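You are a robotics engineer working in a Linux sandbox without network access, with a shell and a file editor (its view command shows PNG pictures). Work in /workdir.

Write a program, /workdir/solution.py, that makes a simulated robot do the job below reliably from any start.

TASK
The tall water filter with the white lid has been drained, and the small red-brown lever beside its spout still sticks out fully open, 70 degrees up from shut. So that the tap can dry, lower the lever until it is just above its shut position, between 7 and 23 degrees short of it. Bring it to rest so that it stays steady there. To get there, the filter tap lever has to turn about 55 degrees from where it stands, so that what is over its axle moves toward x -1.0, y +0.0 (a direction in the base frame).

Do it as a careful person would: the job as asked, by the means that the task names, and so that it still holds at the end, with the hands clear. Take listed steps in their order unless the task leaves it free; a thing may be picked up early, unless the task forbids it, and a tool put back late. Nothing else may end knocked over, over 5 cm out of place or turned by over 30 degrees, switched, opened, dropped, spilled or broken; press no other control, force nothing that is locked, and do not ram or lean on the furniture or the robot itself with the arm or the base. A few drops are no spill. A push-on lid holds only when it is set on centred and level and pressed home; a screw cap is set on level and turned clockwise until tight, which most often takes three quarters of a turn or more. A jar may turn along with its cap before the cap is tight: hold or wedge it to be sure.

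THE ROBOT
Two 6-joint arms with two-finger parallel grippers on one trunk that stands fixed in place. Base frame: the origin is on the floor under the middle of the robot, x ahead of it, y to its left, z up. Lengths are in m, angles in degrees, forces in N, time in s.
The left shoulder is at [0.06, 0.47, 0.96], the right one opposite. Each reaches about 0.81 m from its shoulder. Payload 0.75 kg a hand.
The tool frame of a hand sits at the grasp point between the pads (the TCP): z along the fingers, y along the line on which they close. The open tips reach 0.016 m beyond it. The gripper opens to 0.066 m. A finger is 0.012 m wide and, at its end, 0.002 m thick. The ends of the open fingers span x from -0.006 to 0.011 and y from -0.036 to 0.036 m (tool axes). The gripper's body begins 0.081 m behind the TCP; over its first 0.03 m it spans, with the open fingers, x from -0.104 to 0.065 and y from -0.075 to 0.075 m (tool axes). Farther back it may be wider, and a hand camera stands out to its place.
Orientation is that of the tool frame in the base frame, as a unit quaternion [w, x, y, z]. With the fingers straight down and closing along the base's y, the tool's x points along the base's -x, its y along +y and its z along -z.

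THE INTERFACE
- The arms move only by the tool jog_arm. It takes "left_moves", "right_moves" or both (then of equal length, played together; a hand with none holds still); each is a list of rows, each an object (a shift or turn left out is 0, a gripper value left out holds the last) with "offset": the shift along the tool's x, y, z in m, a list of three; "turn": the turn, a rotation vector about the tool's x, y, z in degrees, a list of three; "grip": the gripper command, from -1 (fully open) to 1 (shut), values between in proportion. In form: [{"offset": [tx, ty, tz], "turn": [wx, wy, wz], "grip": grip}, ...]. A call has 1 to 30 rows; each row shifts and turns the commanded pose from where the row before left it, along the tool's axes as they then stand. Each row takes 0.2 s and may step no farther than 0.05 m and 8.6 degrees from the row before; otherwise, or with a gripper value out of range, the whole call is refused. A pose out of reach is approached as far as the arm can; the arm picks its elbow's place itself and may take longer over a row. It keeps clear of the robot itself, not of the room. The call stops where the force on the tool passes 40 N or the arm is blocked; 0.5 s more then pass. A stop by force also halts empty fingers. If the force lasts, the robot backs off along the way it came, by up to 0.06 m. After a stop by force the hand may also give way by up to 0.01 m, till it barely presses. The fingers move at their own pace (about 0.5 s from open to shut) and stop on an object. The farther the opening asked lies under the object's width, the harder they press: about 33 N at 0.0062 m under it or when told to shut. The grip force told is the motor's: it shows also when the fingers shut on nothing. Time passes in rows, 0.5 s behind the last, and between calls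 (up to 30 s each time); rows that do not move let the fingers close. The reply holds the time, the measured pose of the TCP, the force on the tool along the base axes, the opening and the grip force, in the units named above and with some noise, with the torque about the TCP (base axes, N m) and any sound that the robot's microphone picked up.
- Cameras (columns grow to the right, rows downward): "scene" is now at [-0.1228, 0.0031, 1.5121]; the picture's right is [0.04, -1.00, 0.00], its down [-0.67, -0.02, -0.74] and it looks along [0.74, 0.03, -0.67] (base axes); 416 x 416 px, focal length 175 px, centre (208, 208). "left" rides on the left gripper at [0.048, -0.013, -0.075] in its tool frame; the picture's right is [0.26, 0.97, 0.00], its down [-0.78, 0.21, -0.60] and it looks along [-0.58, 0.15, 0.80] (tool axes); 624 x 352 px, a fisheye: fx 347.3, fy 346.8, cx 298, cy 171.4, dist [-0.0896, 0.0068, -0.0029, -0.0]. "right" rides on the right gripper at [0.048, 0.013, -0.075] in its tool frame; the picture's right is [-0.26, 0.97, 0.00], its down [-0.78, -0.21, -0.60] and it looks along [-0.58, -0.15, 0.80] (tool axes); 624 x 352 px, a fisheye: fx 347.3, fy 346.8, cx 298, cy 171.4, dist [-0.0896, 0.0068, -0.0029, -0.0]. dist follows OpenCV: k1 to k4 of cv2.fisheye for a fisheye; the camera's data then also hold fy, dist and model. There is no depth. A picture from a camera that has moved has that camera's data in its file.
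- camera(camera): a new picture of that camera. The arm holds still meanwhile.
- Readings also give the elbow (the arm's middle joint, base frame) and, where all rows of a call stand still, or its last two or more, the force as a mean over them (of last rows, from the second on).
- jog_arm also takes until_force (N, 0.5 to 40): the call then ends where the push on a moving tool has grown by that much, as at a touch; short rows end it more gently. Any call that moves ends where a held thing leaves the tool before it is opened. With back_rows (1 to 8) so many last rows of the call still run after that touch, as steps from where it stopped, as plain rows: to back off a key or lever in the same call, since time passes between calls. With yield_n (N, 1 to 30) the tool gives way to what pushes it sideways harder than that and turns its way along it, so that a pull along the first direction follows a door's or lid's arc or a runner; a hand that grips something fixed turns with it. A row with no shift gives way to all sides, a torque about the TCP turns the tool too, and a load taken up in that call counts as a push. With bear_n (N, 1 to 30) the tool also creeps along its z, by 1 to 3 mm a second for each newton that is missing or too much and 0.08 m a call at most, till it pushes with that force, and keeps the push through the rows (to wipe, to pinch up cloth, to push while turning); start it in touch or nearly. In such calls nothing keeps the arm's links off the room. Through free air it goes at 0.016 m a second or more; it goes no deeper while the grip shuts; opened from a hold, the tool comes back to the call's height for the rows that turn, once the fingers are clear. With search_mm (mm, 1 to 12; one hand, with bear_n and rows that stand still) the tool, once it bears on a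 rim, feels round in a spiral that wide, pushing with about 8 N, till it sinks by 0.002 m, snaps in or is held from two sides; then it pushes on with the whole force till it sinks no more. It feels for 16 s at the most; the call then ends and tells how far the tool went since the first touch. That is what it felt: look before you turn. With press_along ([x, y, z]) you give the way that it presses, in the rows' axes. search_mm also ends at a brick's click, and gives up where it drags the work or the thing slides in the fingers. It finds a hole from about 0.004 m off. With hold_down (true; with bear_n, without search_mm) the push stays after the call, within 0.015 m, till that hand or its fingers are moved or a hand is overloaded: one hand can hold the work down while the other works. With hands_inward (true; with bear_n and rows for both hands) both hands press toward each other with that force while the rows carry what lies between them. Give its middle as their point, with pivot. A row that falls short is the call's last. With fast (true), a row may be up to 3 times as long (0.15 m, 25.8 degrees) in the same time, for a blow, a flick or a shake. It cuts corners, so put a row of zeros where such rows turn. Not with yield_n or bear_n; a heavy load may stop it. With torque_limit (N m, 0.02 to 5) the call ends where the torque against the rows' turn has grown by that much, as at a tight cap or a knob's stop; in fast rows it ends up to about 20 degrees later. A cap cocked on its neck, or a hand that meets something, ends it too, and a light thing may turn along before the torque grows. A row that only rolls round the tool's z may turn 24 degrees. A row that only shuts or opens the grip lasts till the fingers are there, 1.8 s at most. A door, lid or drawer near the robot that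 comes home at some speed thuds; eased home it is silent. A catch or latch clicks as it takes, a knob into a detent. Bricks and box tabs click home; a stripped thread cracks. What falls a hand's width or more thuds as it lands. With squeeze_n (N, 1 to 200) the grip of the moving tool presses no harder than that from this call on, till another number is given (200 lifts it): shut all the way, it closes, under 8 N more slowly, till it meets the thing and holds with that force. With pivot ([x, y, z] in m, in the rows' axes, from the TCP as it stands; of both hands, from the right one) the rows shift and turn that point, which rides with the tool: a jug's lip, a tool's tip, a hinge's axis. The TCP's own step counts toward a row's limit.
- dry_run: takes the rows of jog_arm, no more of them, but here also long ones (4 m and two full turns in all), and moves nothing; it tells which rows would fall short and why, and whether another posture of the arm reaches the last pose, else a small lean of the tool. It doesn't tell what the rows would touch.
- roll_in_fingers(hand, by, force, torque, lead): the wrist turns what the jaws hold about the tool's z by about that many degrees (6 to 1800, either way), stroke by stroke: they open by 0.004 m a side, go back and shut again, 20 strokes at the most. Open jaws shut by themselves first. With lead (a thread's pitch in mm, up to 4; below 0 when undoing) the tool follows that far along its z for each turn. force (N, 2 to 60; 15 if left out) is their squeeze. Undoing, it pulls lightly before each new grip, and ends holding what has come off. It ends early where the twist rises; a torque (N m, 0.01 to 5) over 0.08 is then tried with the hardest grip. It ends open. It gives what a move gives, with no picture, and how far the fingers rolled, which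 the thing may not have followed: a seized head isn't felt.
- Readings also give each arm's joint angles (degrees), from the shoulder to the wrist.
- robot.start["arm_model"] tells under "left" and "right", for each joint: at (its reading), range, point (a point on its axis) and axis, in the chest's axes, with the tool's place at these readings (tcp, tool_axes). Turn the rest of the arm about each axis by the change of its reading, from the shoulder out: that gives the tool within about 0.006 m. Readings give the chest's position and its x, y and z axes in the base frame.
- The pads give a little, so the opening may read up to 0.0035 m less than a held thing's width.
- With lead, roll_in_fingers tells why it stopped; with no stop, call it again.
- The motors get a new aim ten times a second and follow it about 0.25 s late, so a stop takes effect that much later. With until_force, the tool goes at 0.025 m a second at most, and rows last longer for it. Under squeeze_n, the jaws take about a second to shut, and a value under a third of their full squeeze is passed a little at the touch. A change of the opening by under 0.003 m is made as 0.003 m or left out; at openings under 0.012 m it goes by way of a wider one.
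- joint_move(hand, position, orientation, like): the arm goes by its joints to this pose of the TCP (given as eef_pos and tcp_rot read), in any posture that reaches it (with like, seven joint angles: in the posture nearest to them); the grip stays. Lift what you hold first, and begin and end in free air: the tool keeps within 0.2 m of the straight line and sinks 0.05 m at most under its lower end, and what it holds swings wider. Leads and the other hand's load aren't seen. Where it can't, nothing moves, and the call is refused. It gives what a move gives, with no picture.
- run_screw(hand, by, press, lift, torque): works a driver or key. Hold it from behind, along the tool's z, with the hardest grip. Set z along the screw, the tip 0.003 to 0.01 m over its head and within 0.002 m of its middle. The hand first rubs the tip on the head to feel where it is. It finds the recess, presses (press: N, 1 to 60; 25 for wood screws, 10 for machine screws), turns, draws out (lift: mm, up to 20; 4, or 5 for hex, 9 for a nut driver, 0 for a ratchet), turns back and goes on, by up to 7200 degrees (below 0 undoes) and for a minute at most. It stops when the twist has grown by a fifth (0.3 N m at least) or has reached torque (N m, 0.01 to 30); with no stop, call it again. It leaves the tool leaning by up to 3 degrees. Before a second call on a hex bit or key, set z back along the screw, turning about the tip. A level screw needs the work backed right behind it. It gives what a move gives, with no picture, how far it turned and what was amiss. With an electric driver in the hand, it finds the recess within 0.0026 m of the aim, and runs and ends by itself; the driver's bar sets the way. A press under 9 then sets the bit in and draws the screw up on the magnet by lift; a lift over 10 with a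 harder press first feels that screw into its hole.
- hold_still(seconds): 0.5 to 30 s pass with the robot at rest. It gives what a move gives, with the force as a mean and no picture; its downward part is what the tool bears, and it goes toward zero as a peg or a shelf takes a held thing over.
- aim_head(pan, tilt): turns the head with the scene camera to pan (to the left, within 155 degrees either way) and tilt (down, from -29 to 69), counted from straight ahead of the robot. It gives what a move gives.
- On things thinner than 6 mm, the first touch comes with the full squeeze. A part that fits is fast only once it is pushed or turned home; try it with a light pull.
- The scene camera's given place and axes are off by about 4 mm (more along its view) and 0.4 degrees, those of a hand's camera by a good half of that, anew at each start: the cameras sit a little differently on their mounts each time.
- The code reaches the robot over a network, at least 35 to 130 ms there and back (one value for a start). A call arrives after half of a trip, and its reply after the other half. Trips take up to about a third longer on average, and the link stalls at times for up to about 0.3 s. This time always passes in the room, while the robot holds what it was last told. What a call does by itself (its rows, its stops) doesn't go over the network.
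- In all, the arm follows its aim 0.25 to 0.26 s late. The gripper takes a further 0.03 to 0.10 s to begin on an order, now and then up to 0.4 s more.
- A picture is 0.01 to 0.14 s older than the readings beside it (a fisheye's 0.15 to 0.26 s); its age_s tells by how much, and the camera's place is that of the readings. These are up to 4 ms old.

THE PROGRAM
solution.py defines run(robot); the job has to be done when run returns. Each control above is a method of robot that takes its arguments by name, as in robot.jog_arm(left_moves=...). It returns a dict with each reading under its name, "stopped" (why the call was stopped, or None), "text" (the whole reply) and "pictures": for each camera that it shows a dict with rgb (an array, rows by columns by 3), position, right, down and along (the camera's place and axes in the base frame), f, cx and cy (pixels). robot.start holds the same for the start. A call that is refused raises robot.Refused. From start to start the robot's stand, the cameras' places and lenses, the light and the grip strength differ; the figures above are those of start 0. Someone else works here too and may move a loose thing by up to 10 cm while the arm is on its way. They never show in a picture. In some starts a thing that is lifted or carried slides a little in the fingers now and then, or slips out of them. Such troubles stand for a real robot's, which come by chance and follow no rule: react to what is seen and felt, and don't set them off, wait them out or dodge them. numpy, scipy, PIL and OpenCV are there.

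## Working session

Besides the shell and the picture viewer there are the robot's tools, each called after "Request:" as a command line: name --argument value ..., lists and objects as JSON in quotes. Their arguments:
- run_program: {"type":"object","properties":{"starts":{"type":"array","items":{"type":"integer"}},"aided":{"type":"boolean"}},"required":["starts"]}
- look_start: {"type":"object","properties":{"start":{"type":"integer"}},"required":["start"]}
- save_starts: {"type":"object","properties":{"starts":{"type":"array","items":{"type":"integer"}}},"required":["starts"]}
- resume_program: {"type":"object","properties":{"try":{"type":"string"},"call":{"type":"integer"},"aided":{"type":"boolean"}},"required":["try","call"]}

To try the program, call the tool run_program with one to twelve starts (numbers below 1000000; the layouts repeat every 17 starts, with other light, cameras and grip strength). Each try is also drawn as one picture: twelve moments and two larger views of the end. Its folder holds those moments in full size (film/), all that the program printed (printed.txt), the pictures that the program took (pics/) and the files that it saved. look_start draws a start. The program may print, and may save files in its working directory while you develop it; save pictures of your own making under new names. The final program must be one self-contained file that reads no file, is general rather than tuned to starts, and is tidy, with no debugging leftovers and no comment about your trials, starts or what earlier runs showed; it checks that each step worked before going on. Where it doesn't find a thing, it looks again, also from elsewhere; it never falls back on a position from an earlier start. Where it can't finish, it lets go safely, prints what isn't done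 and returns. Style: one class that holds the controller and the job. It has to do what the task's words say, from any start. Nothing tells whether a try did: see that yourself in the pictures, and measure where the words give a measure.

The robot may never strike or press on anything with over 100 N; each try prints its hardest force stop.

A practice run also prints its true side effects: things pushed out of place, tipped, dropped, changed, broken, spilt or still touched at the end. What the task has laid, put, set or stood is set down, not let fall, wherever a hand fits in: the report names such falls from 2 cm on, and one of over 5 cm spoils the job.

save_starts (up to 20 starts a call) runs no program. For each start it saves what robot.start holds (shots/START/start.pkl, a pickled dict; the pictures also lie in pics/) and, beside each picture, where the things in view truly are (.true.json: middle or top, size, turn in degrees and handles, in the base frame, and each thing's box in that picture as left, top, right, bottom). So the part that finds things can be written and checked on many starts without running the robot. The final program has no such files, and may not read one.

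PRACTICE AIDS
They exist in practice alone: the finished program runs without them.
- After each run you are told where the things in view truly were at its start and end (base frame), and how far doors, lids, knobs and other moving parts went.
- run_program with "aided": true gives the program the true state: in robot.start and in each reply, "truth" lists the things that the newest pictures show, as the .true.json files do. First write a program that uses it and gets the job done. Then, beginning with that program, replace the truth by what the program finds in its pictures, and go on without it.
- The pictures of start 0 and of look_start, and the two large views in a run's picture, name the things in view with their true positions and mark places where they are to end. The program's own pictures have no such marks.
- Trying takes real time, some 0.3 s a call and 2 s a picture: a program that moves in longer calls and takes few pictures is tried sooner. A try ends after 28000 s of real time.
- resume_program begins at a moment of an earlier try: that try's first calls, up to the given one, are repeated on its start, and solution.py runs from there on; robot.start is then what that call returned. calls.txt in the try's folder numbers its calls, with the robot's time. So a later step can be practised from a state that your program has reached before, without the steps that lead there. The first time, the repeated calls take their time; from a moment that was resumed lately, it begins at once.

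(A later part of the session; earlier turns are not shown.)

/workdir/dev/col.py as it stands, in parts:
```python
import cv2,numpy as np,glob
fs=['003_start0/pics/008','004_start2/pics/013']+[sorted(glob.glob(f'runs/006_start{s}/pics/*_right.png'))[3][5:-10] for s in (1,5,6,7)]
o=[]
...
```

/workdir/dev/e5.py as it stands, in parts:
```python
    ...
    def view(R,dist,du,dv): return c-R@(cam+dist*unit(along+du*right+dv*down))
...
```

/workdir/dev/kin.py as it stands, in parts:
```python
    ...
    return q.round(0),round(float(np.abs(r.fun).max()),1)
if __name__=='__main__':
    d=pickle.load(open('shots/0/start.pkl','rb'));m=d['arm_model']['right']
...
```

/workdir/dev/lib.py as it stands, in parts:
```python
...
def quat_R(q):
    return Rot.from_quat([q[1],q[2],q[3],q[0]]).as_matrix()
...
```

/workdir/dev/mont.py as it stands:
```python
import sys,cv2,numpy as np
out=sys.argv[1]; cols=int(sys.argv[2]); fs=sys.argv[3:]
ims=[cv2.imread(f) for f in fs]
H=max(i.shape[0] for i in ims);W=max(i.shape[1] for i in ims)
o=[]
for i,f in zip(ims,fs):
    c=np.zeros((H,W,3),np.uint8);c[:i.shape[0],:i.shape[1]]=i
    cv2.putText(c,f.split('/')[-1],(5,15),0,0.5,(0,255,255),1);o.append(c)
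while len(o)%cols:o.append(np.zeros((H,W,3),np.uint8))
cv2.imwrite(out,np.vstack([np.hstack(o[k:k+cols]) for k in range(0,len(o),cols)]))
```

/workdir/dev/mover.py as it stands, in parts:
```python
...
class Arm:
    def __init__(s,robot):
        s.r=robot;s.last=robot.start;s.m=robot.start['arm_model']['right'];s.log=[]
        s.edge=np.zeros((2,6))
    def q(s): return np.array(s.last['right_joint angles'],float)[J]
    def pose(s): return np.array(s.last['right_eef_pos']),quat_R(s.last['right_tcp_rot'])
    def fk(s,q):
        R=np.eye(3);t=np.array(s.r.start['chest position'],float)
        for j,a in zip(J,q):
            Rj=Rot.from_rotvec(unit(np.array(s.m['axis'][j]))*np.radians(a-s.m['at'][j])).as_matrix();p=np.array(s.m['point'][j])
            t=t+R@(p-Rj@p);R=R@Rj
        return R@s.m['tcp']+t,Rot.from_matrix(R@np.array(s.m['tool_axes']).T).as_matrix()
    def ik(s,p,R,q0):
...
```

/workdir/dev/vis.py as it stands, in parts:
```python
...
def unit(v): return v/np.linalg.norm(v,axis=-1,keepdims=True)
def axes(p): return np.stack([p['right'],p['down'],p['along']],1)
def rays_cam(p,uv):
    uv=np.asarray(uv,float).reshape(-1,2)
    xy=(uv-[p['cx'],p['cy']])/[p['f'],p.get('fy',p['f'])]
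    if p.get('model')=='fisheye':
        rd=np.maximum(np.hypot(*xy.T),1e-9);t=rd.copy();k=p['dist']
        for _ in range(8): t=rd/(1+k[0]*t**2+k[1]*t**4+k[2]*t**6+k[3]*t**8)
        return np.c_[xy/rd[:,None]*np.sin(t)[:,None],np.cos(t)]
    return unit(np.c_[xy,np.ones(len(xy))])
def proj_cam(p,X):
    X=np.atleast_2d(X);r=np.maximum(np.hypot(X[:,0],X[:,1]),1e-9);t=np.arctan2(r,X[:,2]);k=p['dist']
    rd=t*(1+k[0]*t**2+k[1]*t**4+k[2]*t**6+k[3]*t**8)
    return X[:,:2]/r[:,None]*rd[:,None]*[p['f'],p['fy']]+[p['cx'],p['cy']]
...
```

```bash
cd /workdir; python3 dev/mont.py dev/m.png 2 $(ls runs/007_start0/pics/*_right.png | sed -n '2p;5p;7p;8p') $(ls runs/007_start6/pics/*_right.png | sed -n '2p;8p')
```

```text
(no output)
```

View /workdir/dev/m.png

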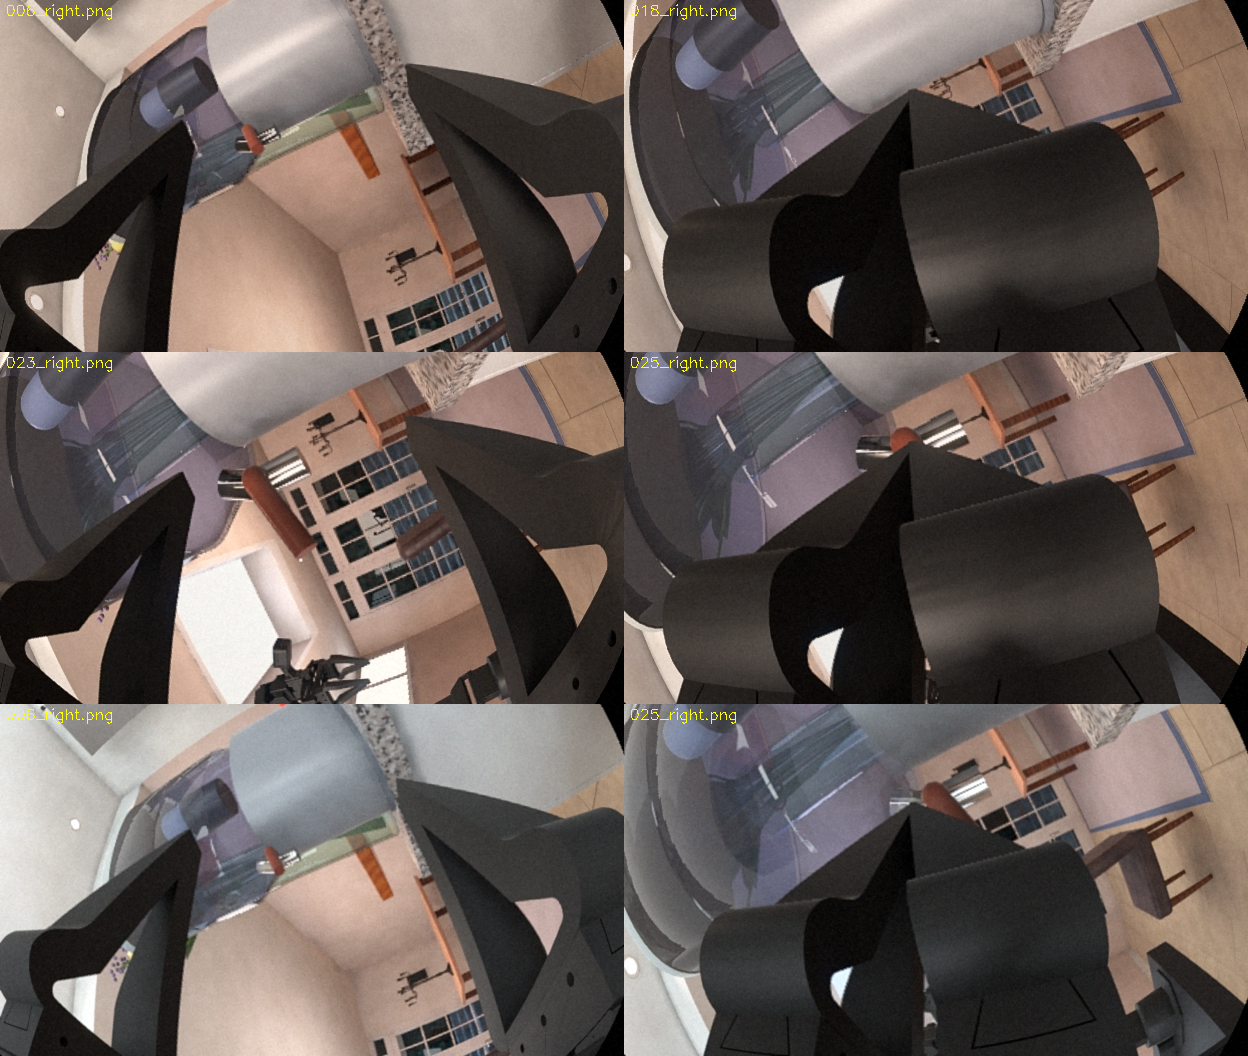

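```bash
cd /workdir; cat > dev/fing.py <<'E'
from vis import *
import glob
# brightest value per pixel over the open-finger pictures of one start
def stack(s):
    fs=sorted(glob.glob(f'runs/006_start{s}/pics/*_right.png'))
    return np.max([cv2.GaussianBlur(cv2.imread(f),(0,0),0.6) for f in fs],0)
if __name__=='__main__':
    log=pickle.load(open('runs/007_start1/log.pkl','rb'))
    for tag,c,r,l in log: print(tag,l['right_opening'])
    im=stack(1); im=(255*(im/255.)**0.6).astype(np.uint8)
    h=[r['pictures'][c]['rgb'][...,::-1] for tag,c,r,l in log if tag=='grip0'][0];h=(255*(h/255.)**0.6).astype(np.uint8)
    o=[]
    for x in (im,h):
        x=cv2.resize(x[50:260,90:520],None,fx=3,fy=3,interpolation=cv2.INTER_CUBIC)
        for u in range(100,520,50): cv2.line(x,((u-90)*3+1,0),((u-90)*3+1,12),(0,255,0),1);cv2.putText(x,str(u),((u-90)*3,25),0,0.4,(0,255,0))
        for v in range(50,260,25): cv2.line(x,(0,(v-50)*3+1),(12,(v-50)*3+1),(0,255,0),1);cv2.putText(x,str(v),(14,(v-50)*3+4),0,0.4,(0,255,0))
        o.append(x)
    cv2.imwrite('dev/m.png',np.vstack(o))
E
python3 dev/fing.py
```

```text
scene 0.066
lookout 0.066
far 0.066
grip0 0.033
grip1 0.0
grip-1 0.066
near 0.066
nearer 0.0
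```

View /workdir/dev/m.png

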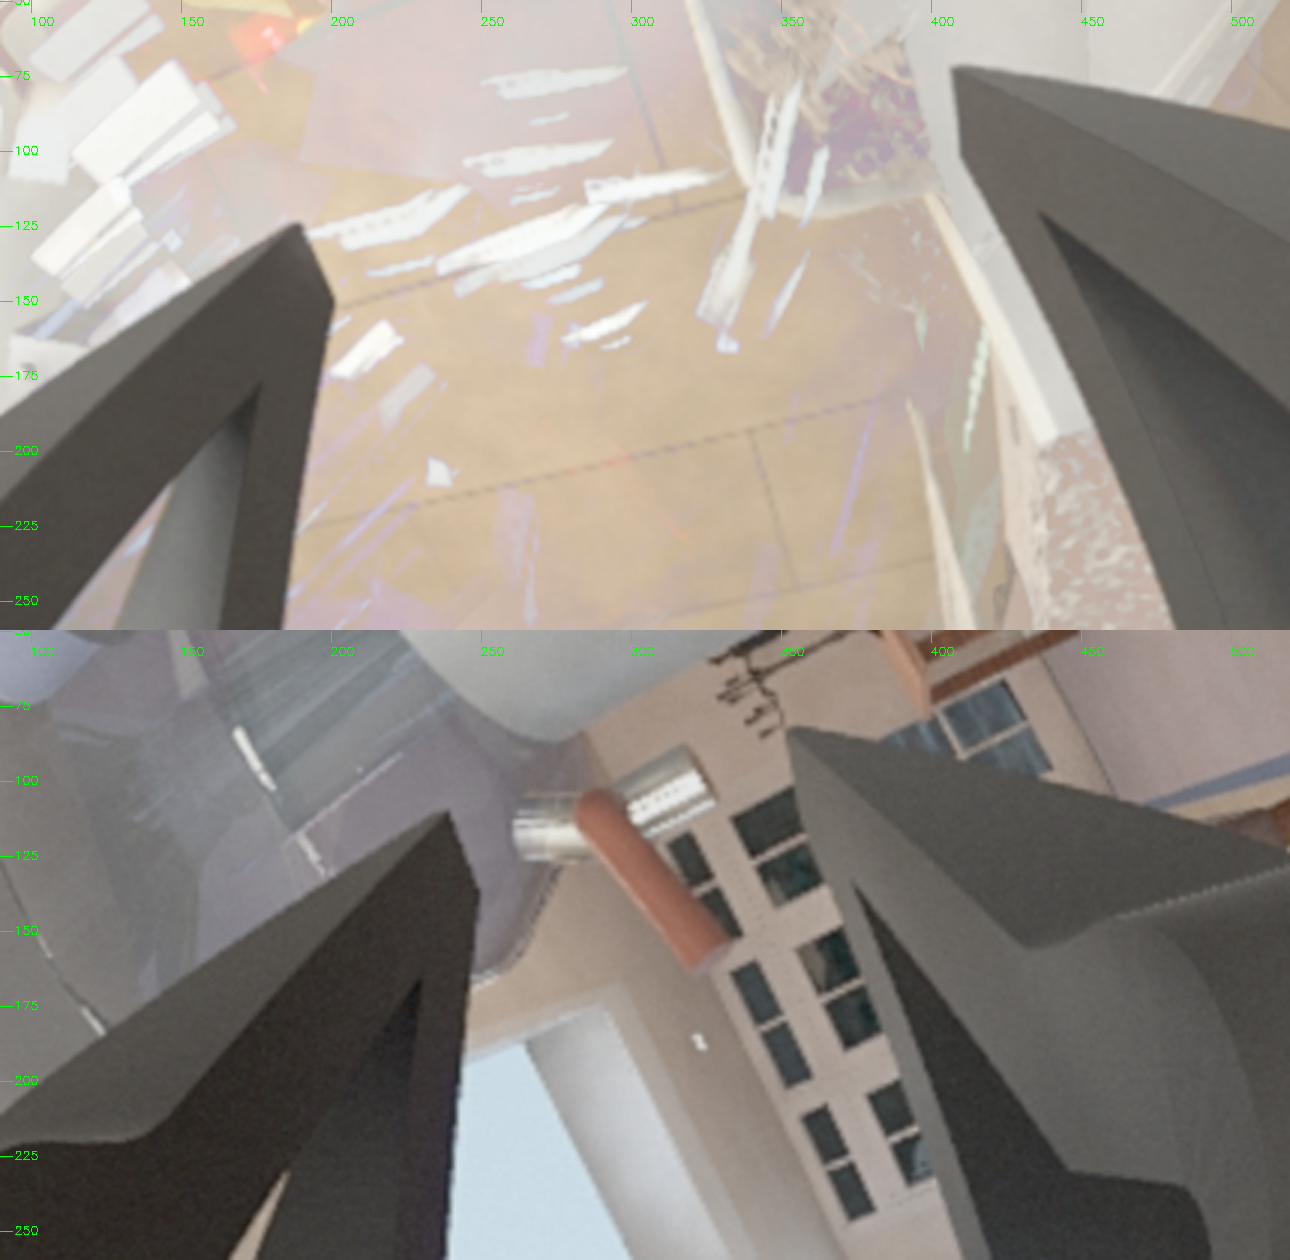

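```bash
cd /workdir; cat > dev/fing2.py <<'E'
from vis import *
from fing import stack
log=pickle.load(open('runs/007_start1/log.pkl','rb'))
tag,c,r,l=log[2];p=r['pictures'][c];R=quat_R(l['right_tcp_rot']);A=R.T@axes(p);cam=R.T@(p['position']-l['right_eef_pos'])
print(cam,A)
obs={(-1,.066):[(190,124.3),(201,150.5),(184.3,259),(90,189)],(1,.066):[(406.3,71.5),(409.5,102),(479.5,259),(519,93)],
(-1,.033):[(239,110.5),(249.3,137),(238.3,259),(90,210)],(1,.033):[(352,82),(356,110),(410,259),(518,127)]}
def f(x):
    t=cam+x[:3]/1000;o=[]
    for (sg,op),P in obs.items():
        B=np.array([x[6]/1000,sg*op/2,.016]);C=np.array([-.006,sg*op/2,.016])
        o+=list(proj_cam(p,(B-t)@A)[0]-P[0])+list(proj_cam(p,(C-t)@A)[0]-P[1])
        rr=rays_cam(p,P[2:])@A.T
        o.append(347*rr[0]@unit(np.cross(C-t,[x[3],0,-1])))
        o.append(347*rr[1]@unit(np.cross(B+[0,sg*x[7]/1000,0]-t,[x[4],sg*x[5],-1])))
    return np.array(o)
r=least_squares(f,[0,0,0,0,.2,.3,6,1]);print(r.x.round(3),r.fun.round(1))
E
python3 dev/fing2.py
```

```text
[ 0.04784138  0.01283898 -0.07503075] [[-0.25449897 -0.77492536 -0.57848049]
 [ 0.96705999 -0.20448066 -0.15143307]
 [-0.00096723 -0.59801431  0.80153406]]
[-6.116 -2.244  2.249 -0.156  0.25   0.397  3.503 -4.214] [  0.5  -1.    1.2  -2.   -4.3  -0.8   2.9   0.4   3.3  -0.9   1.1  -0.4
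   1.4  -1.3   1.5  -0.8   3.    0.4   1.5   0.4   3.4   1.6 -11.2   0.2]
```

```bash
cd /workdir; cat >> dev/fing2.py <<'E'
def tri(lst):
    def g(x): return np.concatenate([proj_cam(p,(x/1000+[0,dy,0]-cam)@A)[0]-uv for dy,uv in lst])
    r=least_squares(g,[0,0,16.]);return r.x.round(1),r.fun.round(1)
for k in (0,1):
    for op in (.066,.033): print('BC'[k],op,tri([(sg*op/2,obs[sg,op][k]) for sg in(-1,1)]))
    for sg in (-1,1): print('BC'[k],sg,tri([(sg*op/2,obs[sg,op][k]) for op in(.066,.033)]))
E
python3 dev/fing2.py | tail -8
```

```text
B 0.066 (array([ 9.3,  1.6, 14.6]), array([-0.2, -0.8,  0.1,  0.8]))
B 0.033 (array([ 9.8,  1.8, 13.4]), array([-0.2, -0.8,  0.2,  0.8]))
B -1 (array([ 8.8,  1.3, 15.1]), array([ 0. ,  0.1, -0. , -0.1]))
B 1 (array([ 8.7,  2. , 16.5]), array([ 0. ,  0.1, -0. , -0.1]))
C 0.066 (array([-0.5,  1.3, 14.3]), array([-0.2, -0.7,  0.1,  0.6]))
C 0.033 (array([-0.1,  1.4, 14.8]), array([-0.3, -1.3,  0.3,  1.3]))
C -1 (array([ 0. ,  1.8, 13.3]), array([-0.2, -0.6,  0.1,  0.6]))
C 1 (array([-0.2,  1.4, 14.9]), array([-0.2, -1.3,  0.3,  1.3]))
```

```bash
cd /workdir; cat > dev/fing3.py <<'E'
from vis import *
from fing import stack
import glob
log=pickle.load(open('runs/007_start1/log.pkl','rb'))
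tag,c,r,l=log[2];p=r['pictures'][c];R=quat_R(l['right_tcp_rot']);A=R.T@axes(p);cam=R.T@(p['position']-l['right_eef_pos'])
obs={(-1,.066):[(190,124.3),(201,150.5),(184.3,259),(90,189)],(1,.066):[(406.3,71.5),(409.5,102),(479.5,259),(519,93)],
(-1,.033):[(239,110.5),(249.3,137),(238.3,259),(90,210)],(1,.033):[(352,82),(356,110),(410,259),(450,106.5)]}
def f(x):
    t=cam+x[:3]/1000;o=[]
    for (sg,op),P in obs.items():
        B=np.array([.005,sg*op/2,.016]);C=np.array([-.005,sg*op/2,.016])
        o+=list(proj_cam(p,(B-t)@A)[0]-P[0])+list(proj_cam(p,(C-t)@A)[0]-P[1])
        rr=rays_cam(p,P[2:])@A.T
        o.append(347*rr[0]@unit(np.cross(C-t,[x[3],0,-1])))
        o.append(347*rr[1]@unit(np.cross(B+[0,sg*0.001,0]-t,[x[4],sg*x[5],-1])))
    return np.array(o)
r=least_squares(f,[0,0,0,0,.2,.3]);print(r.x.round(3),r.fun.round(1))
E
python3 dev/fing3.py
```

```text
[-4.723 -2.205  2.049 -0.147  0.241  0.3  ] [  0.4  -1.5   1.7  -1.3  -4.3  -1.5   2.6  -0.2   3.1  -0.    1.    0.7
   1.3  -1.9   1.9  -0.    2.9   1.6   1.1  -0.2   3.4   2.5 -11.4   0.3]
```

```bash
cd /workdir; sed -i 's/\[x\[3\],0,-1\]/[x[3],sg*x[6],-1]/; s/\[0,0,0,0,.2,.3\]/[0,0,0,0,.2,.3,0]/' dev/fing3.py; python3 dev/fing3.py
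```

```text
[-4.435 -1.448  1.407 -0.369  0.224  0.358  0.1  ] [-0.8 -1.1  0.4 -1.1  0.2 -1.3 -0.4  0.4  0.3  0.3  0.9 -0.4 -0.5 -1.4
  0.1  0.2  0.7  0.8 -1.6  0.4  0.7  2.9 -0.3  0.4]
```

```bash
cd /workdir; cat > dev/core.py <<'E'
"""Lower the water filter's tap lever until it rests just above its shut position.

The head camera gives a line of sight to the lever, and the right hand's camera finds it on that
line. The hand then looks along the axle, where a model of the lever, fitted to its outline, gives
its place and angle. The shut fingertips push it round in ever smaller steps, with a look after
each. Last, the angle is measured again with the hand clear, and corrected if need be.

Lengths are in m and angles in degrees; the lever's angle is counted up from shut.
"""
from collections import namedtuple

import cv2
import numpy as np
from scipy.ndimage import map_coordinates
from scipy.optimize import least_squares
from scipy.spatial.transform import Rotation

# The job.
OUT = np.array([-1.0, 0.0, 0.0])  # what is over the axle moves this way as the lever is lowered
UP = np.array([0.0, 0.0, 1.0])
AXLE = np.cross(OUT, UP)
OPEN, LOWEST, HIGHEST = 70.0, 7.0, 23.0
GOAL = (LOWEST + HIGHEST) / 2
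GOOD_ENOUGH = 4.0  # a measured angle this near the goal leaves room for the error of measuring

# The lever is a bent tube. Its centre line is given as (out from the axle, along the axle) from
# the hub: the point of the axle abreast of the part that gets pushed.
TUBE_RADIUS = 0.0058
CENTRE_LINE = np.array([[0.0, 0.022], [0.0, 0.0126], [0.0035, 0.008], [0.045, -0.002]])
MIDDLE = 0.02  # from the axle to the middle of the lever's outline

# The hand. It works level, from the side of the lever that faces away from the spout, and is
# rolled so that its camera looks slightly down along the axle.
WORK_YAW, WORK_ROLL = 55.0, 45.0
PUSHER = np.array([0.0, 0.0, 0.004])  # the point of the shut fingers that goes round the hub
PUSH_RADIUS = 0.037
CLEAR = 42.0  # the pusher is clear of the lever when it is this far round from it
JOINTS = [0, 1, 3, 4, 5, 6]  # the six of the seven readings that move

Lever = namedtuple("Lever", "hub angle quality")


class Trouble(Exception):
    """A step did not work."""


def unit(v):
    return v / np.linalg.norm(v, axis=-1, keepdims=True)


def turn(degrees):
    """The matrix of a rotation vector."""
    return Rotation.from_rotvec(degrees, degrees=True).as_matrix()


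def turn_between(a, b):
    """The rotation vector from the axes a to the axes b, along a's axes."""
    return Rotation.from_matrix(a.T @ b).as_rotvec(degrees=True)


def radial(angle):
    """The direction from the axle at an angle up from straight down."""
    return np.sin(np.radians(angle)) * OUT - np.cos(np.radians(angle)) * UP


def level_axes(yaw):
    """Tool axes with level fingers that point this far to the left of the tap's way in."""
    z = turn(yaw * UP) @ -OUT
    return np.stack([np.cross(z, UP), -UP, z], axis=1) @ turn([0, 0, WORK_ROLL])


def camera_axes(picture):
    return np.stack([picture["right"], picture["down"], picture["along"]], axis=1)


def lens_stretch(picture, off_axis):
    return np.polyval([*picture["dist"][::-1], 1.0], off_axis ** 2)


def to_rays(picture, pixels):
    """The directions, in the base frame, in which pixels look."""
    focal = [picture["f"], picture.get("fy", picture["f"])]
    xy = (np.atleast_2d(pixels) - [picture["cx"], picture["cy"]]) / focal
    if picture.get("model") == "fisheye":
        off_axis = radius = np.maximum(np.hypot(*xy.T), 1e-9)
        for _ in range(8):
            off_axis = radius / lens_stretch(picture, off_axis)
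        xy = xy * (np.tan(np.minimum(off_axis, 1.5)) / radius)[:, None]
    return unit(np.c_[xy, np.ones(len(xy))]) @ camera_axes(picture).T


def to_pixels(picture, points):
    """Where a hand camera sees points."""
    local = (points - picture["position"]) @ camera_axes(picture)
    radius = np.maximum(np.hypot(local[..., 0], local[..., 1]), 1e-9)
    off_axis = np.arctan2(radius, local[..., 2])
    scale = off_axis * lens_stretch(picture, off_axis) / radius
    focal = [picture["f"], picture["fy"]]
    return local[..., :2] * scale[..., None] * focal + [picture["cx"], picture["cy"]]


def sample(image, pixels):
    return map_coordinates(image, [pixels[..., 1], pixels[..., 0]], order=1, mode="nearest")


def disc(size):
    return cv2.getStructuringElement(cv2.MORPH_ELLIPSE, (int(size) | 1,) * 2)


def redness(rgb, blur):
    """High on red-brown at any brightness; low on grey, pink, tan and orange."""
    r, g, b = np.moveaxis(cv2.GaussianBlur(rgb.astype(np.float32), (0, 0), blur) + 8, 2, 0)
    red, yellow = np.log(r / g), np.log(g / b)
    return red - 1.2 * np.maximum(0, yellow - 0.45 * red)


def red_specks(picture):
    """Lines of sight to small red things on plain grey ground in a head picture, best first."""
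    red = redness(picture["rgb"], 0.5)
    grey = np.log(picture["rgb"].mean(axis=2) + 8)
    lift = red - cv2.morphologyEx(red, cv2.MORPH_OPEN, disc(7))
    count, labels, stats, centres = cv2.connectedComponentsWithStats((lift > 0.17).astype(np.uint8))
    found = []
    for i in range(1, count):
        if not 4 <= stats[i, cv2.CC_STAT_AREA] <= 90:
            continue
        speck = (labels == i).astype(np.uint8)
        ground = cv2.dilate(speck, disc(11)) > cv2.dilate(speck, disc(5))
        contrast = np.percentile(red[speck > 0], 75) - np.median(red[ground])
        clutter = sum(np.subtract(*np.percentile(layer[ground], [80, 20])) for layer in (red, grey))
        score = contrast / (0.25 + clutter + 2 * abs(np.median(red[ground])))
        found.append((score, to_rays(picture, centres[i])[0]))
    return [ray for _, ray in sorted(found, key=lambda item: -item[0])]


def finger_outlines(opening, length):
    """For each finger, four corners in the tool frame of its end as the hand's camera sees it."""
    corners = np.array([[0.005, 0.001, 0.016], [0.005, 0, 0.016], [-0.005, 0, 0.016],
                        [-0.005, 0, 0.016]])
    corners[[0, 3]] += length * np.array([[0.224, 0.358, -1], [-0.369, 0.1, -1]])
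    corners[:, 1] += opening / 2
    return corners * [1, -1, 1], corners


def outline(rgb, blob, hidden):
    """Points on a blob's edge, to a fraction of a pixel, where nothing hides the edge."""
    contours, _ = cv2.findContours(blob, cv2.RETR_EXTERNAL, cv2.CHAIN_APPROX_NONE)
    points = max(contours, key=len)[:, 0]
    points = points[~hidden[points[:, 1], points[:, 0]]]
    slope = np.gradient(cv2.GaussianBlur(blob.astype(np.float32), (0, 0), 2))
    outward = -unit(np.stack([sample(slope[1], points), sample(slope[0], points)], axis=1) + 1e-9)
    steps = np.linspace(-2.5, 3.5, 13)
    across = points[:, None] + steps[:, None] * outward[:, None]
    colours = np.stack([sample(rgb[..., c].astype(float), across) for c in range(3)], axis=2)
    colours -= colours[:, -2:].mean(axis=1, keepdims=True)
    inner = colours[:, :2].mean(axis=1, keepdims=True)
    share = np.clip((colours * inner).sum(axis=2) / np.maximum((inner ** 2).sum(axis=2), 1), 0, 1)
    return points + (steps[0] + 0.5 * (share.sum(axis=1, keepdims=True) - 0.5)) * outward


def lever_rings(eye, hub, angle, tilt):
    """Rings round the lever's centre line, from the eye: the outline is the hull of neighbours."""
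    line = hub - eye + CENTRE_LINE @ [radial(angle), AXLE] @ turn(tilt).T
    facing = unit(np.array([line[1] - line[0], line[1], line[2], line[3] - line[2]]))
    u = unit(np.cross(facing, UP + 0.5 * OUT))[:, None]
    v = np.cross(facing[:, None], u)
    around = np.linspace(0, 2 * np.pi, 20, endpoint=False)[:, None]
    return line[:, None] + TUBE_RADIUS * (np.cos(around) * u + np.sin(around) * v)


def outside_by(points, corners):
    """How far flat points lie outside the convex hull of corners; below zero inside it."""
    hull = corners[cv2.convexHull(corners.astype(np.float32), returnPoints=False)[:, 0]]
    sides = np.roll(hull, -1, axis=0) - hull
    normals = unit(np.c_[sides[:, 1], -sides[:, 0]])
    return (points @ normals.T - (hull * normals).sum(axis=1)).max(axis=1)


def fit_lever(picture, edge, guess, spread):
    """The lever that fits the edge points best, with its hub about spread from the guess."""
    eye, rays = picture["position"], to_rays(picture, edge)
    ahead = unit(rays.mean(axis=0))
    side = unit(np.cross(ahead, UP))

    def flat(vectors):
        local = vectors @ np.stack([side, np.cross(ahead, side), ahead], axis=1)
        return picture["f"] * local[..., :2] / np.maximum(local[..., 2:], 1e-3)

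    def rings(x):
        return flat(lever_rings(eye, guess.hub + x[:3] / 1000, x[3], x[4] * OUT + x[5] * UP))

    def misses(x):
        r = rings(x)
        return np.min([outside_by(points, np.vstack(r[i:i + 2])) for i in range(3)], axis=0)

    def costs(x, slack):
        miss = misses(x)
        soft = np.sign(miss) * slack * np.sqrt(np.log1p((miss / slack) ** 2))
        return np.r_[soft * 12 / np.sqrt(len(miss)), x[:3] / (1000 * spread), x[4:] / 5]

    points = flat(rays)
    middle = guess.hub + MIDDLE * radial(guess.angle) - eye
    shift = np.linalg.norm(middle) * ahead - middle
    x = np.r_[1000 * shift * (spread > 0.01), guess.angle, 0, 0]
    for slack in (6.0, 0.7):
        x = least_squares(costs, x, args=(slack,), ftol=1e-4, max_nfev=30).x
    on_edge = np.sum(np.abs(misses(x)) < 1)
    girth = cv2.arcLength(cv2.convexHull(np.vstack(rings(x)).astype(np.float32)), True)
    quality = on_edge / len(points) * min(1.0, on_edge / (0.85 * girth))
    return Lever(guess.hub + x[:3] / 1000, x[3], quality * np.exp(-np.sum((x[4:] / 30) ** 2)))


def levers_in(picture, guess, spread):
    """A fitted lever for each red-brown blob that is about where and as large as guessed."""
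    middle = guess.hub + MIDDLE * radial(guess.angle)
    pixels_per_m = picture["f"] / np.linalg.norm(middle - picture["position"])
    width = 2 * TUBE_RADIUS * pixels_per_m
    where = to_pixels(picture, middle)
    red = redness(picture["rgb"], 0.8)
    found = []
    for level in (0.27, 0.33, 0.4, 0.48, 0.58):
        mask = cv2.morphologyEx((red > level).astype(np.uint8), cv2.MORPH_OPEN, disc(3))
        mask = cv2.morphologyEx(mask, cv2.MORPH_CLOSE, disc(0.15 * width))
        mask = cv2.morphologyEx(mask, cv2.MORPH_OPEN, disc(0.35 * width))
        count, labels, stats, centres = cv2.connectedComponentsWithStats(mask)
        for i in range(1, count):
            near = np.linalg.norm(centres[i] - where) < (MIDDLE + 2.5 * spread) * pixels_per_m
            if near and 0.8 < stats[i, cv2.CC_STAT_AREA] / width ** 2 < 9:
                edge = outline(picture["rgb"], (labels == i).astype(np.uint8), picture["hidden"])
                if len(edge) > 3 * width:
                    found.append(fit_lever(picture, edge[::1], guess, spread))
    return found


class TapJob:
    """The right arm's controller and the job."""

    def __init__(self, robot):
        self.robot = robot
        self.state = robot.start
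        self.model = robot.start["arm_model"]["right"]
        self.command = self.joints()
        self.lag = np.zeros((2, 6))  # command minus joint angle, after falling and after rising
        self.work = level_axes(WORK_YAW)
        start = robot.start["pictures"]["right"]
        place, axes = self.pose()
        self.eye = axes.T @ (start["position"] - place)  # the camera's place and axes on the tool
        self.eye_axes = axes.T @ camera_axes(start)
        self.brightest = start["rgb"].max(axis=2)
        self.lever = None
        self.zero = None  # the fitted angle of the shut lever

    # The arm.

    def pose(self, hand="right"):
        w, x, y, z = self.state[hand + "_tcp_rot"]
        return np.array(self.state[hand + "_eef_pos"]), Rotation.from_quat([x, y, z, w]).as_matrix()

    def forward(self, joints):
        """The tool's pose at these joint angles."""
        place = np.array(self.state["chest position"], float)
        axes = np.array(self.state["chest axes"], float).T
        for j, angle in zip(JOINTS, joints):
            step = turn(unit(np.array(self.model["axis"][j])) * (angle - self.model["at"][j]))
            place = place + axes @ (np.eye(3) - step) @ self.model["point"][j]
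            axes = axes @ step
        tool = Rotation.from_matrix(axes @ np.array(self.model["tool_axes"]).T).as_matrix()
        return place + axes @ self.model["tcp"], tool

    def inverse(self, place, axes, near):
        """The joint angles for a pose, in the posture of the given ones."""
        def miss(joints):
            at, turned = self.forward(joints)
            return np.r_[1000 * (at - place), 3 * turn_between(axes, turned)]

        fit = least_squares(miss, near, max_nfev=60)
        if np.abs(fit.fun).max() > 1:
            raise Trouble("the right hand does not reach the lever")
        return fit.x

    def joints(self):
        """The joint angles; the pose tells them more finely than their own readings."""
        return self.inverse(*self.pose(), np.array(self.state["right_joint angles"])[JOINTS])

    @staticmethod
    def rows(start, end, stride):
        """Rows for a straight, even move from one pose to another."""
        shift, spin = end[0] - start[0], turn_between(start[1], end[1])
        count = int(np.ceil(max(np.linalg.norm(shift) / stride, np.linalg.norm(spin) / 6, 1)))
        return [{"offset": ((start[1] @ turn(spin * i / count)).T @ shift / count).tolist(),
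                 "turn": (spin / count).tolist()} for i in range(count)]

    def jog(self, rows, hand="right"):
        rows = rows + [{"offset": [0, 0, 0]}]
        for first in range(0, len(rows), 30):
            self.state = self.robot.jog_arm(**{hand + "_moves": rows[first:first + 30]})
            if self.state["stopped"]:
                self.command = self.joints()
                raise Trouble(self.state["stopped"])

    def drive(self, *legs):
        """Take the joint command through legs of (joint angles, stride)."""
        rows = []
        for command, stride in legs:
            rows += self.rows(self.forward(self.command), self.forward(command), stride)
            self.command = command
        self.jog(rows)

    def swing(self, place, axes):
        """A long move through free air, into the posture with the wrist bent up."""
        joints = self.inverse(place, axes, [45, 10, 110, 0, -45, -45])
        x, y, z, w = Rotation.from_matrix(axes).as_quat()
        self.state = self.robot.joint_move(hand="right", position=place.tolist(),
                                           orientation=[w, x, y, z],
                                           like=np.insert(joints, 2, 0).tolist())
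        self.command = joints
        if self.state["stopped"] or np.abs(self.joints() - joints).max() > 10:
            self.command = self.joints()
            raise Trouble("the right arm did not get to its lookout")

    def learn_lag(self):
        """Rock every joint a little to see how far friction holds it behind its command."""
        rock = np.array([1.5, 2.5, -2.5, 2.0, 2.0, 2.0])
        middle = self.command
        for way in (1, -1, 1):
            self.drive((middle + way * rock, 0.01))
            self.lag[(way * rock > 0).astype(int), range(6)] = self.command - self.joints()

    def move(self, place, axes=None, stride=0.01):
        """A straight move that first takes up each joint's lag, and so ends on the spot."""
        start = self.joints()
        end = self.inverse(place, self.work if axes is None else axes, start)
        which = (end > start).astype(int), np.arange(6)
        slack = self.lag.mean(axis=0)
        lead = (self.lag[which] - slack) * np.where(np.abs(end - start) > 0.04, 1.0, 0.7)
        self.drive((start + slack + 0.85 * lead, 0.045), (end + slack + lead, stride))
        now = self.joints()
        moved = (now - start) * np.sign(end - start) > 0.15
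        self.lag[which] += 0.4 * moved * (self.command - now - self.lag[which])
        if np.linalg.norm(self.pose()[0] - place) > 0.04:
            raise Trouble("the right hand did not get where it was sent")

    def grip(self, value):
        self.jog([{"grip": value}] * 4)
        if abs(self.state["right_opening"] - 0.033 * (1 - value)) > 0.005:
            raise Trouble("the fingers did not follow")

    # Seeing.

    def picture(self):
        """A picture from the hand, with its calibrated place and a mask of fingers and border."""
        picture = dict(self.robot.camera(camera="right")["pictures"]["right"])
        place, axes = self.pose()
        picture["position"] = place + axes @ self.eye
        opening = self.state["right_opening"]
        if opening > 0.06:
            self.brightest = np.maximum(self.brightest, picture["rgb"].max(axis=2))
        hidden = np.pad(np.zeros(np.subtract(picture["rgb"].shape[:2], 2), np.uint8), 1,
                        constant_values=1)
        for corners in finger_outlines(opening, 0.055):
            cv2.fillPoly(hidden, [to_pixels(picture, place + corners @ axes.T).astype(np.int32)], 1)
        picture["hidden"] = cv2.dilate(hidden, disc(9)) > 0
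        return picture

    def calibrate(self):
        """Find the camera's true place on the hand from the dark outline of the open fingertips."""
        lens = dict(self.robot.start["pictures"]["right"], position=np.zeros(3))
        lens["right"], lens["down"], lens["along"] = self.eye_axes.T
        points, outward = [], []
        for way, corners in zip((1, -1), finger_outlines(self.state["right_opening"], 0.025)):
            for a, b in zip(corners, corners[1:]):
                dx, dy = unit(to_pixels(lens, b - self.eye) - to_pixels(lens, a - self.eye))
                points += list(np.linspace(a, b, 12)[1:-1])
                outward += [[way * dy, -way * dx]] * 10
        light = np.log(cv2.GaussianBlur(self.brightest.astype(np.float32), (0, 0), 1) + 20)
        grid = np.mgrid[-7:8, -7:8, -7:8].reshape(3, -1).T
        for pitch, reach in ((0.002, 5.0), (0.0004, 1.5)):
            eyes = self.eye + pitch * grid
            pixels = to_pixels(lens, np.array(points) - eyes[:, None])
            step = reach * np.array(outward)
            contrast = np.tanh(3 * (sample(light, pixels + step) - sample(light, pixels - step)))
            self.eye = eyes[contrast.mean(axis=1).argmax()]
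        if contrast.mean(axis=1).max() < 0.4:
            raise Trouble("the fingertips are not to be made out")

    def see(self, spread, least=0.3):
        """Measure the lever anew, within about spread of where it was."""
        for _ in range(2):
            found = levers_in(self.picture(), self.lever, spread)
            best = max(found, key=lambda lever: lever.quality, default=None)
            if best and best.quality > least:
                self.lever = best
                return
        raise Trouble("the lever is not to be seen")

    def angle(self):
        return self.lever.angle - self.zero

    def view_from(self, distance):
        """Bring the camera to this distance beside the lever, with the lever between the tips."""
        sight = self.eye_axes @ unit(np.array([0.0, -0.25, 1.0]))
        middle = self.lever.hub + MIDDLE * radial(45)
        self.move(middle - self.work @ (self.eye + distance * sight), stride=0.025)

    # The job.

    def make_room(self):
        """Move the left hand out of the head camera's view and of the right hand's way."""
        place, axes = self.pose("left")
        if place[1] < 0.33:
            self.jog(self.rows((place, axes), (np.array([0.28, 0.35, place[2]]), axes), 0.04), "left")

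    def sightings(self):
        """Lines of sight from the head to what may be the lever, for one head pose after another."""
        for pan, tilt in ((0, 33), (-20, 28), (20, 38)):
            self.state = self.robot.aim_head(pan=pan, tilt=tilt)
            picture = self.robot.camera(camera="scene")["pictures"]["scene"]
            head = picture["position"]
            within_reach = [ray for ray in red_specks(picture) if ray[0] > 0.3 and
                            abs(ray[1] / ray[0]) < 0.6 and -1.2 < ray[2] / ray[0] < -0.15]
            for ray in within_reach[:2]:
                yield head, ray

    def find(self):
        """Find the lever on a line of sight from the head, with the hand's camera as second eye."""
        lookout = np.array([0.3, -0.24, 1.14])
        self.swing(lookout, level_axes(15))
        for head, ray in self.sightings():
            for ahead in (0.58, 0.46, 0.7):
                spot = head + ray * (ahead - head[0]) / ray[0]
                self.move(lookout, self.aimed(lookout, spot), stride=0.04)
                guess = Lever(spot - MIDDLE * radial(OPEN), OPEN, 0)
                best = 0.25
                for lever in levers_in(self.picture(), guess, 0.06):
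                    sight = lever.hub + MIDDLE * radial(lever.angle) - head
                    off = sight - (sight @ ray) * ray
                    score = lever.quality * np.exp(-(np.linalg.norm(off) / 0.1) ** 2
                                                   - ((lever.angle - OPEN) / 60) ** 2)
                    if score > best:
                        best, self.lever = score, lever._replace(hub=lever.hub - off)
                if best > 0.25:
                    return
        raise Trouble("the lever was not found")

    def aimed(self, place, spot):
        """Tool axes at a place that put a spot in the free part of the hand camera's view."""
        axes = level_axes(15)
        for _ in range(3):
            sight = axes @ self.eye_axes @ unit(np.array([0.0, -0.15, 1.0]))
            wanted = unit(spot - place - axes @ self.eye)
            axes = turn(np.degrees(np.cross(sight, wanted))) @ axes
        return axes

    def inspect(self):
        """Come up beside the lever in steps, and measure it from close by."""
        self.view_from(0.27)
        self.learn_lag()
        self.see(0.04)
        self.view_from(0.2)
        self.see(0.02)
        self.calibrate()
        self.measure()

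    def measure(self):
        self.view_from(0.16)
        self.see(0.02, least=0.4)

    def pusher_angle(self):
        place, axes = self.pose()
        arm = place + axes @ PUSHER - self.lever.hub
        return np.degrees(np.arctan2(arm @ OUT, -arm @ UP))

    def pusher_to(self, angle, back=0.0, stride=0.01):
        """Put the pusher on its circle round the hub, or this far back from there."""
        point = self.lever.hub + PUSH_RADIUS * radial(angle)
        self.move(point - self.work @ (PUSHER + [0, 0, back]), stride=stride)

    def push(self):
        """Push the lever down to the goal, each step by half of what is left."""
        self.grip(1)
        self.pusher_to(self.lever.angle + CLEAR, back=0.03)
        self.see(0.005)
        self.pusher_to(self.lever.angle + CLEAR)
        self.see(0.003)
        for _ in range(20):
            left = self.angle() - GOAL
            if left < 1.5 or self.pusher_angle() < self.lever.angle:
                break
            self.pusher_to(self.pusher_angle() - np.clip(left / 2, 2, 14), stride=0.003)
            self.see(0.003)
        self.pusher_to(self.lever.angle + CLEAR)
        self.pusher_to(self.lever.angle + CLEAR, back=0.05)

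    def run(self):
        self.make_room()
        self.find()
        self.inspect()
        self.zero = self.lever.angle - OPEN
        self.push()
        self.view_from(0.16)
        self.grip(-1)
        self.measure()


def run(robot):
    TapJob(robot).run()
E
cat > dev/wrap.py <<'E'


# ---- dev wrapper
import pickle, time
def run(robot):
    log=[]
    class Spy:
        Refused=robot.Refused; start=robot.start; truth=None
        def __getattr__(s,k):
            f=getattr(robot,k)
            def g(**kw):
                r=f(**kw)
                for t in r.get('truth') or []:
                    if 'lever' in t['name']: Spy.truth=t
                return r
            return g
    class Dev(TapJob):
        def picture(s):
            p=super().picture(); log.append(dict(p=p,truth=Spy.truth,state={k:v for k,v in s.state.items() if k.startswith('right')},guess=None if s.lever is None else tuple(s.lever),eye=s.eye)); return p
        def see(s,spread,*a,**k):
            t0=time.process_time();n=len(log)
            try: super().see(spread,*a,**k)
            finally:
                for l in log[n:]: l['spread']=spread
            log[-1]['fit']=tuple(s.lever);log[-1]['zero']=s.zero
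            t=Spy.truth;pl,ax=s.pose();arm=pl+ax@PUSHER-s.lever.hub
            print('%2d t%.0f hub'%(len(log)-1,s.state['time']),(s.lever.hub*1000).round(1),'fit %.1f'%s.lever.angle,'ang %s'%('-' if s.zero is None else '%.1f'%s.angle()),'true',t and t['now'],'q %.2f'%s.lever.quality,'pusher %.0f r %.0f y %.0f'%(s.pusher_angle(),1000*np.hypot(arm[0],arm[2]),1000*arm[1]),'cpu %.1f'%(time.process_time()-t0))
        def find(s):
            super().find(); print('found',s.lever.hub.round(3),round(s.lever.angle),round(s.lever.quality,2),s.state['right_joint angles'])
        def calibrate(s):
            e=s.eye; super().calibrate(); print('eye',((s.eye-e)*1000).round(1),s.state['right_joint angles'])
    try: Dev(Spy()).run()
    except Trouble as e: print('TROUBLE',e)
    finally: pickle.dump(log,open('log.pkl','wb'))
E
cat > dev/t_scene.py <<'E'
import sys; sys.path.insert(0,'dev')
import core,pickle,json,numpy as np,glob
from core import *
P=[(s,pickle.load(open(f'shots/{s}/start.pkl','rb'))['pictures']['scene'],json.load(open(f'shots/{s}/pics/000_scene.true.json'))['things'][0]['centre']) for s in range(17)]
for f in sorted(glob.glob('runs/00[67]*/log.pkl')):
    for l in pickle.load(open(f,'rb')):
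        if l[1]=='scene': P.append((f,l[2]['pictures']['scene'],[t for t in l[2]['truth'] if 'lever' in t['name']][0]['centre']))
for s,p,c in P:
    rays=[ray for ray in red_specks(p) if ray[0] > 0.3 and abs(ray[1] / ray[0]) < 0.6 and -1.2 < ray[2] / ray[0] < -0.15]
    v=np.array(c)-p['position'];print(s,len(rays),[int(1000*np.linalg.norm(v-(v@r)*r)) for r in rays[:4]])
E
python3 dev/t_scene.py
cat > dev/t_cal.py <<'E'
import sys; sys.path.insert(0,'dev')
import core,pickle,json,numpy as np,glob,cv2
from core import *
from fing import stack
E_=[];o=[]
for s in range(17):
    class R: start=pickle.load(open(f'shots/{s}/start.pkl','rb'))
    j=TapJob(R);e=j.eye
    try: j.calibrate()
    except Trouble as x: print(x)
    a=(j.eye-e)*1000;E_.append(a);b=None
    if s in (0,1,2,5,6,7):
        j=TapJob(R);j.brightest=stack(s).max(2);j.calibrate();b=((j.eye-e)*1000).round(1)
        lens=dict(R.start['pictures']['right'],position=j.eye);lens['right'],lens['down'],lens['along']=j.eye_axes.T
        im=cv2.resize(cv2.cvtColor(j.brightest,cv2.COLOR_GRAY2BGR),None,fx=1.5,fy=1.5)
        for c in finger_outlines(.066,.025): cv2.polylines(im,[((to_pixels(lens,c)+.5)*1.5-.5).round().astype(np.int32)],False,(0,255,0),1)
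        o.append(im[60:360,150:780])
    print(s,a.round(1),b)
print(np.mean(E_,0),np.std(E_,0))
cv2.imwrite('dev/m.png',np.vstack([np.hstack(o[i:i+2]) for i in (0,2,4)]))
E
python3 dev/t_cal.py
```

```text
0 19 [208, 320, 2, 150]
1 11 [365, 9, 313, 222]
2 96 [5, 238, 254, 146]
3 17 [219, 6, 238, 229]
4 23 [2, 339, 151, 337]
5 19 [370, 2, 325, 309]
6 27 [204, 7, 266, 387]
7 19 [333, 6, 206, 296]
8 17 [4, 287, 330, 186]
9 16 [341, 5, 173, 240]
10 24 [11, 215, 356, 260]
11 15 [278, 7, 297, 222]
12 22 [6, 145, 183, 328]
13 15 [240, 10, 398, 379]
14 48 [7, 172, 143, 245]
15 22 [201, 331, 7, 270]
16 15 [5, 254, 258, 295]
runs/006_start0/log.pkl 13 [208, 1, 237, 247]
runs/006_start1/log.pkl 17 [259, 10, 157, 226]
runs/006_start2/log.pkl 50 [5, 254, 244, 143]
runs/006_start5/log.pkl 20 [255, 243, 2, 357]
runs/006_start6/log.pkl 33 [205, 7, 210, 288]
runs/006_start7/log.pkl 16 [5, 145, 324, 189]
runs/007_start0/log.pkl 17 [210, 5, 242, 150]
runs/007_start1/log.pkl 12 [262, 252, 9, 202]
runs/007_start6/log.pkl 31 [209, 9, 234, 143]
0 [-8.4 -0.8  3.6] [-8.  -0.8  2.8]
1 [-4.4 -1.6  1.2] [-4.4 -1.6  1.2]
2 [-3.6 -1.2  2. ] [-3.6 -1.2  2. ]
3 [-5.2  0.4  0. ] None
4 [-3.6  2.  -4.4] None
5 [-1.2  0.4 -0.4] [-1.2  0.4 -0.4]
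6 [-2.4  1.2 -3.6] [-2.   1.2 -3.6]
7 [-3.2 -0.8  0.4] [-3.2 -0.8  0.8]
8 [-2.4  0.  -2.4] None
9 [-4.4  0.   2. ] None
10 [-4.4 -0.8  0.4] None
11 [-4.8 -0.4  1.2] None
12 [-0.4 -1.6 -4.8] None
13 [-9.2  0.8  1.2] None
14 [-5.6  1.6  0.4] None
15 [-3.2 -0.8  0.4] None
16 [-6.8 -0.8  3.2] None
[-4.30588235 -0.14117647  0.02352941] [2.23987147 1.04434546 2.39399479]
```

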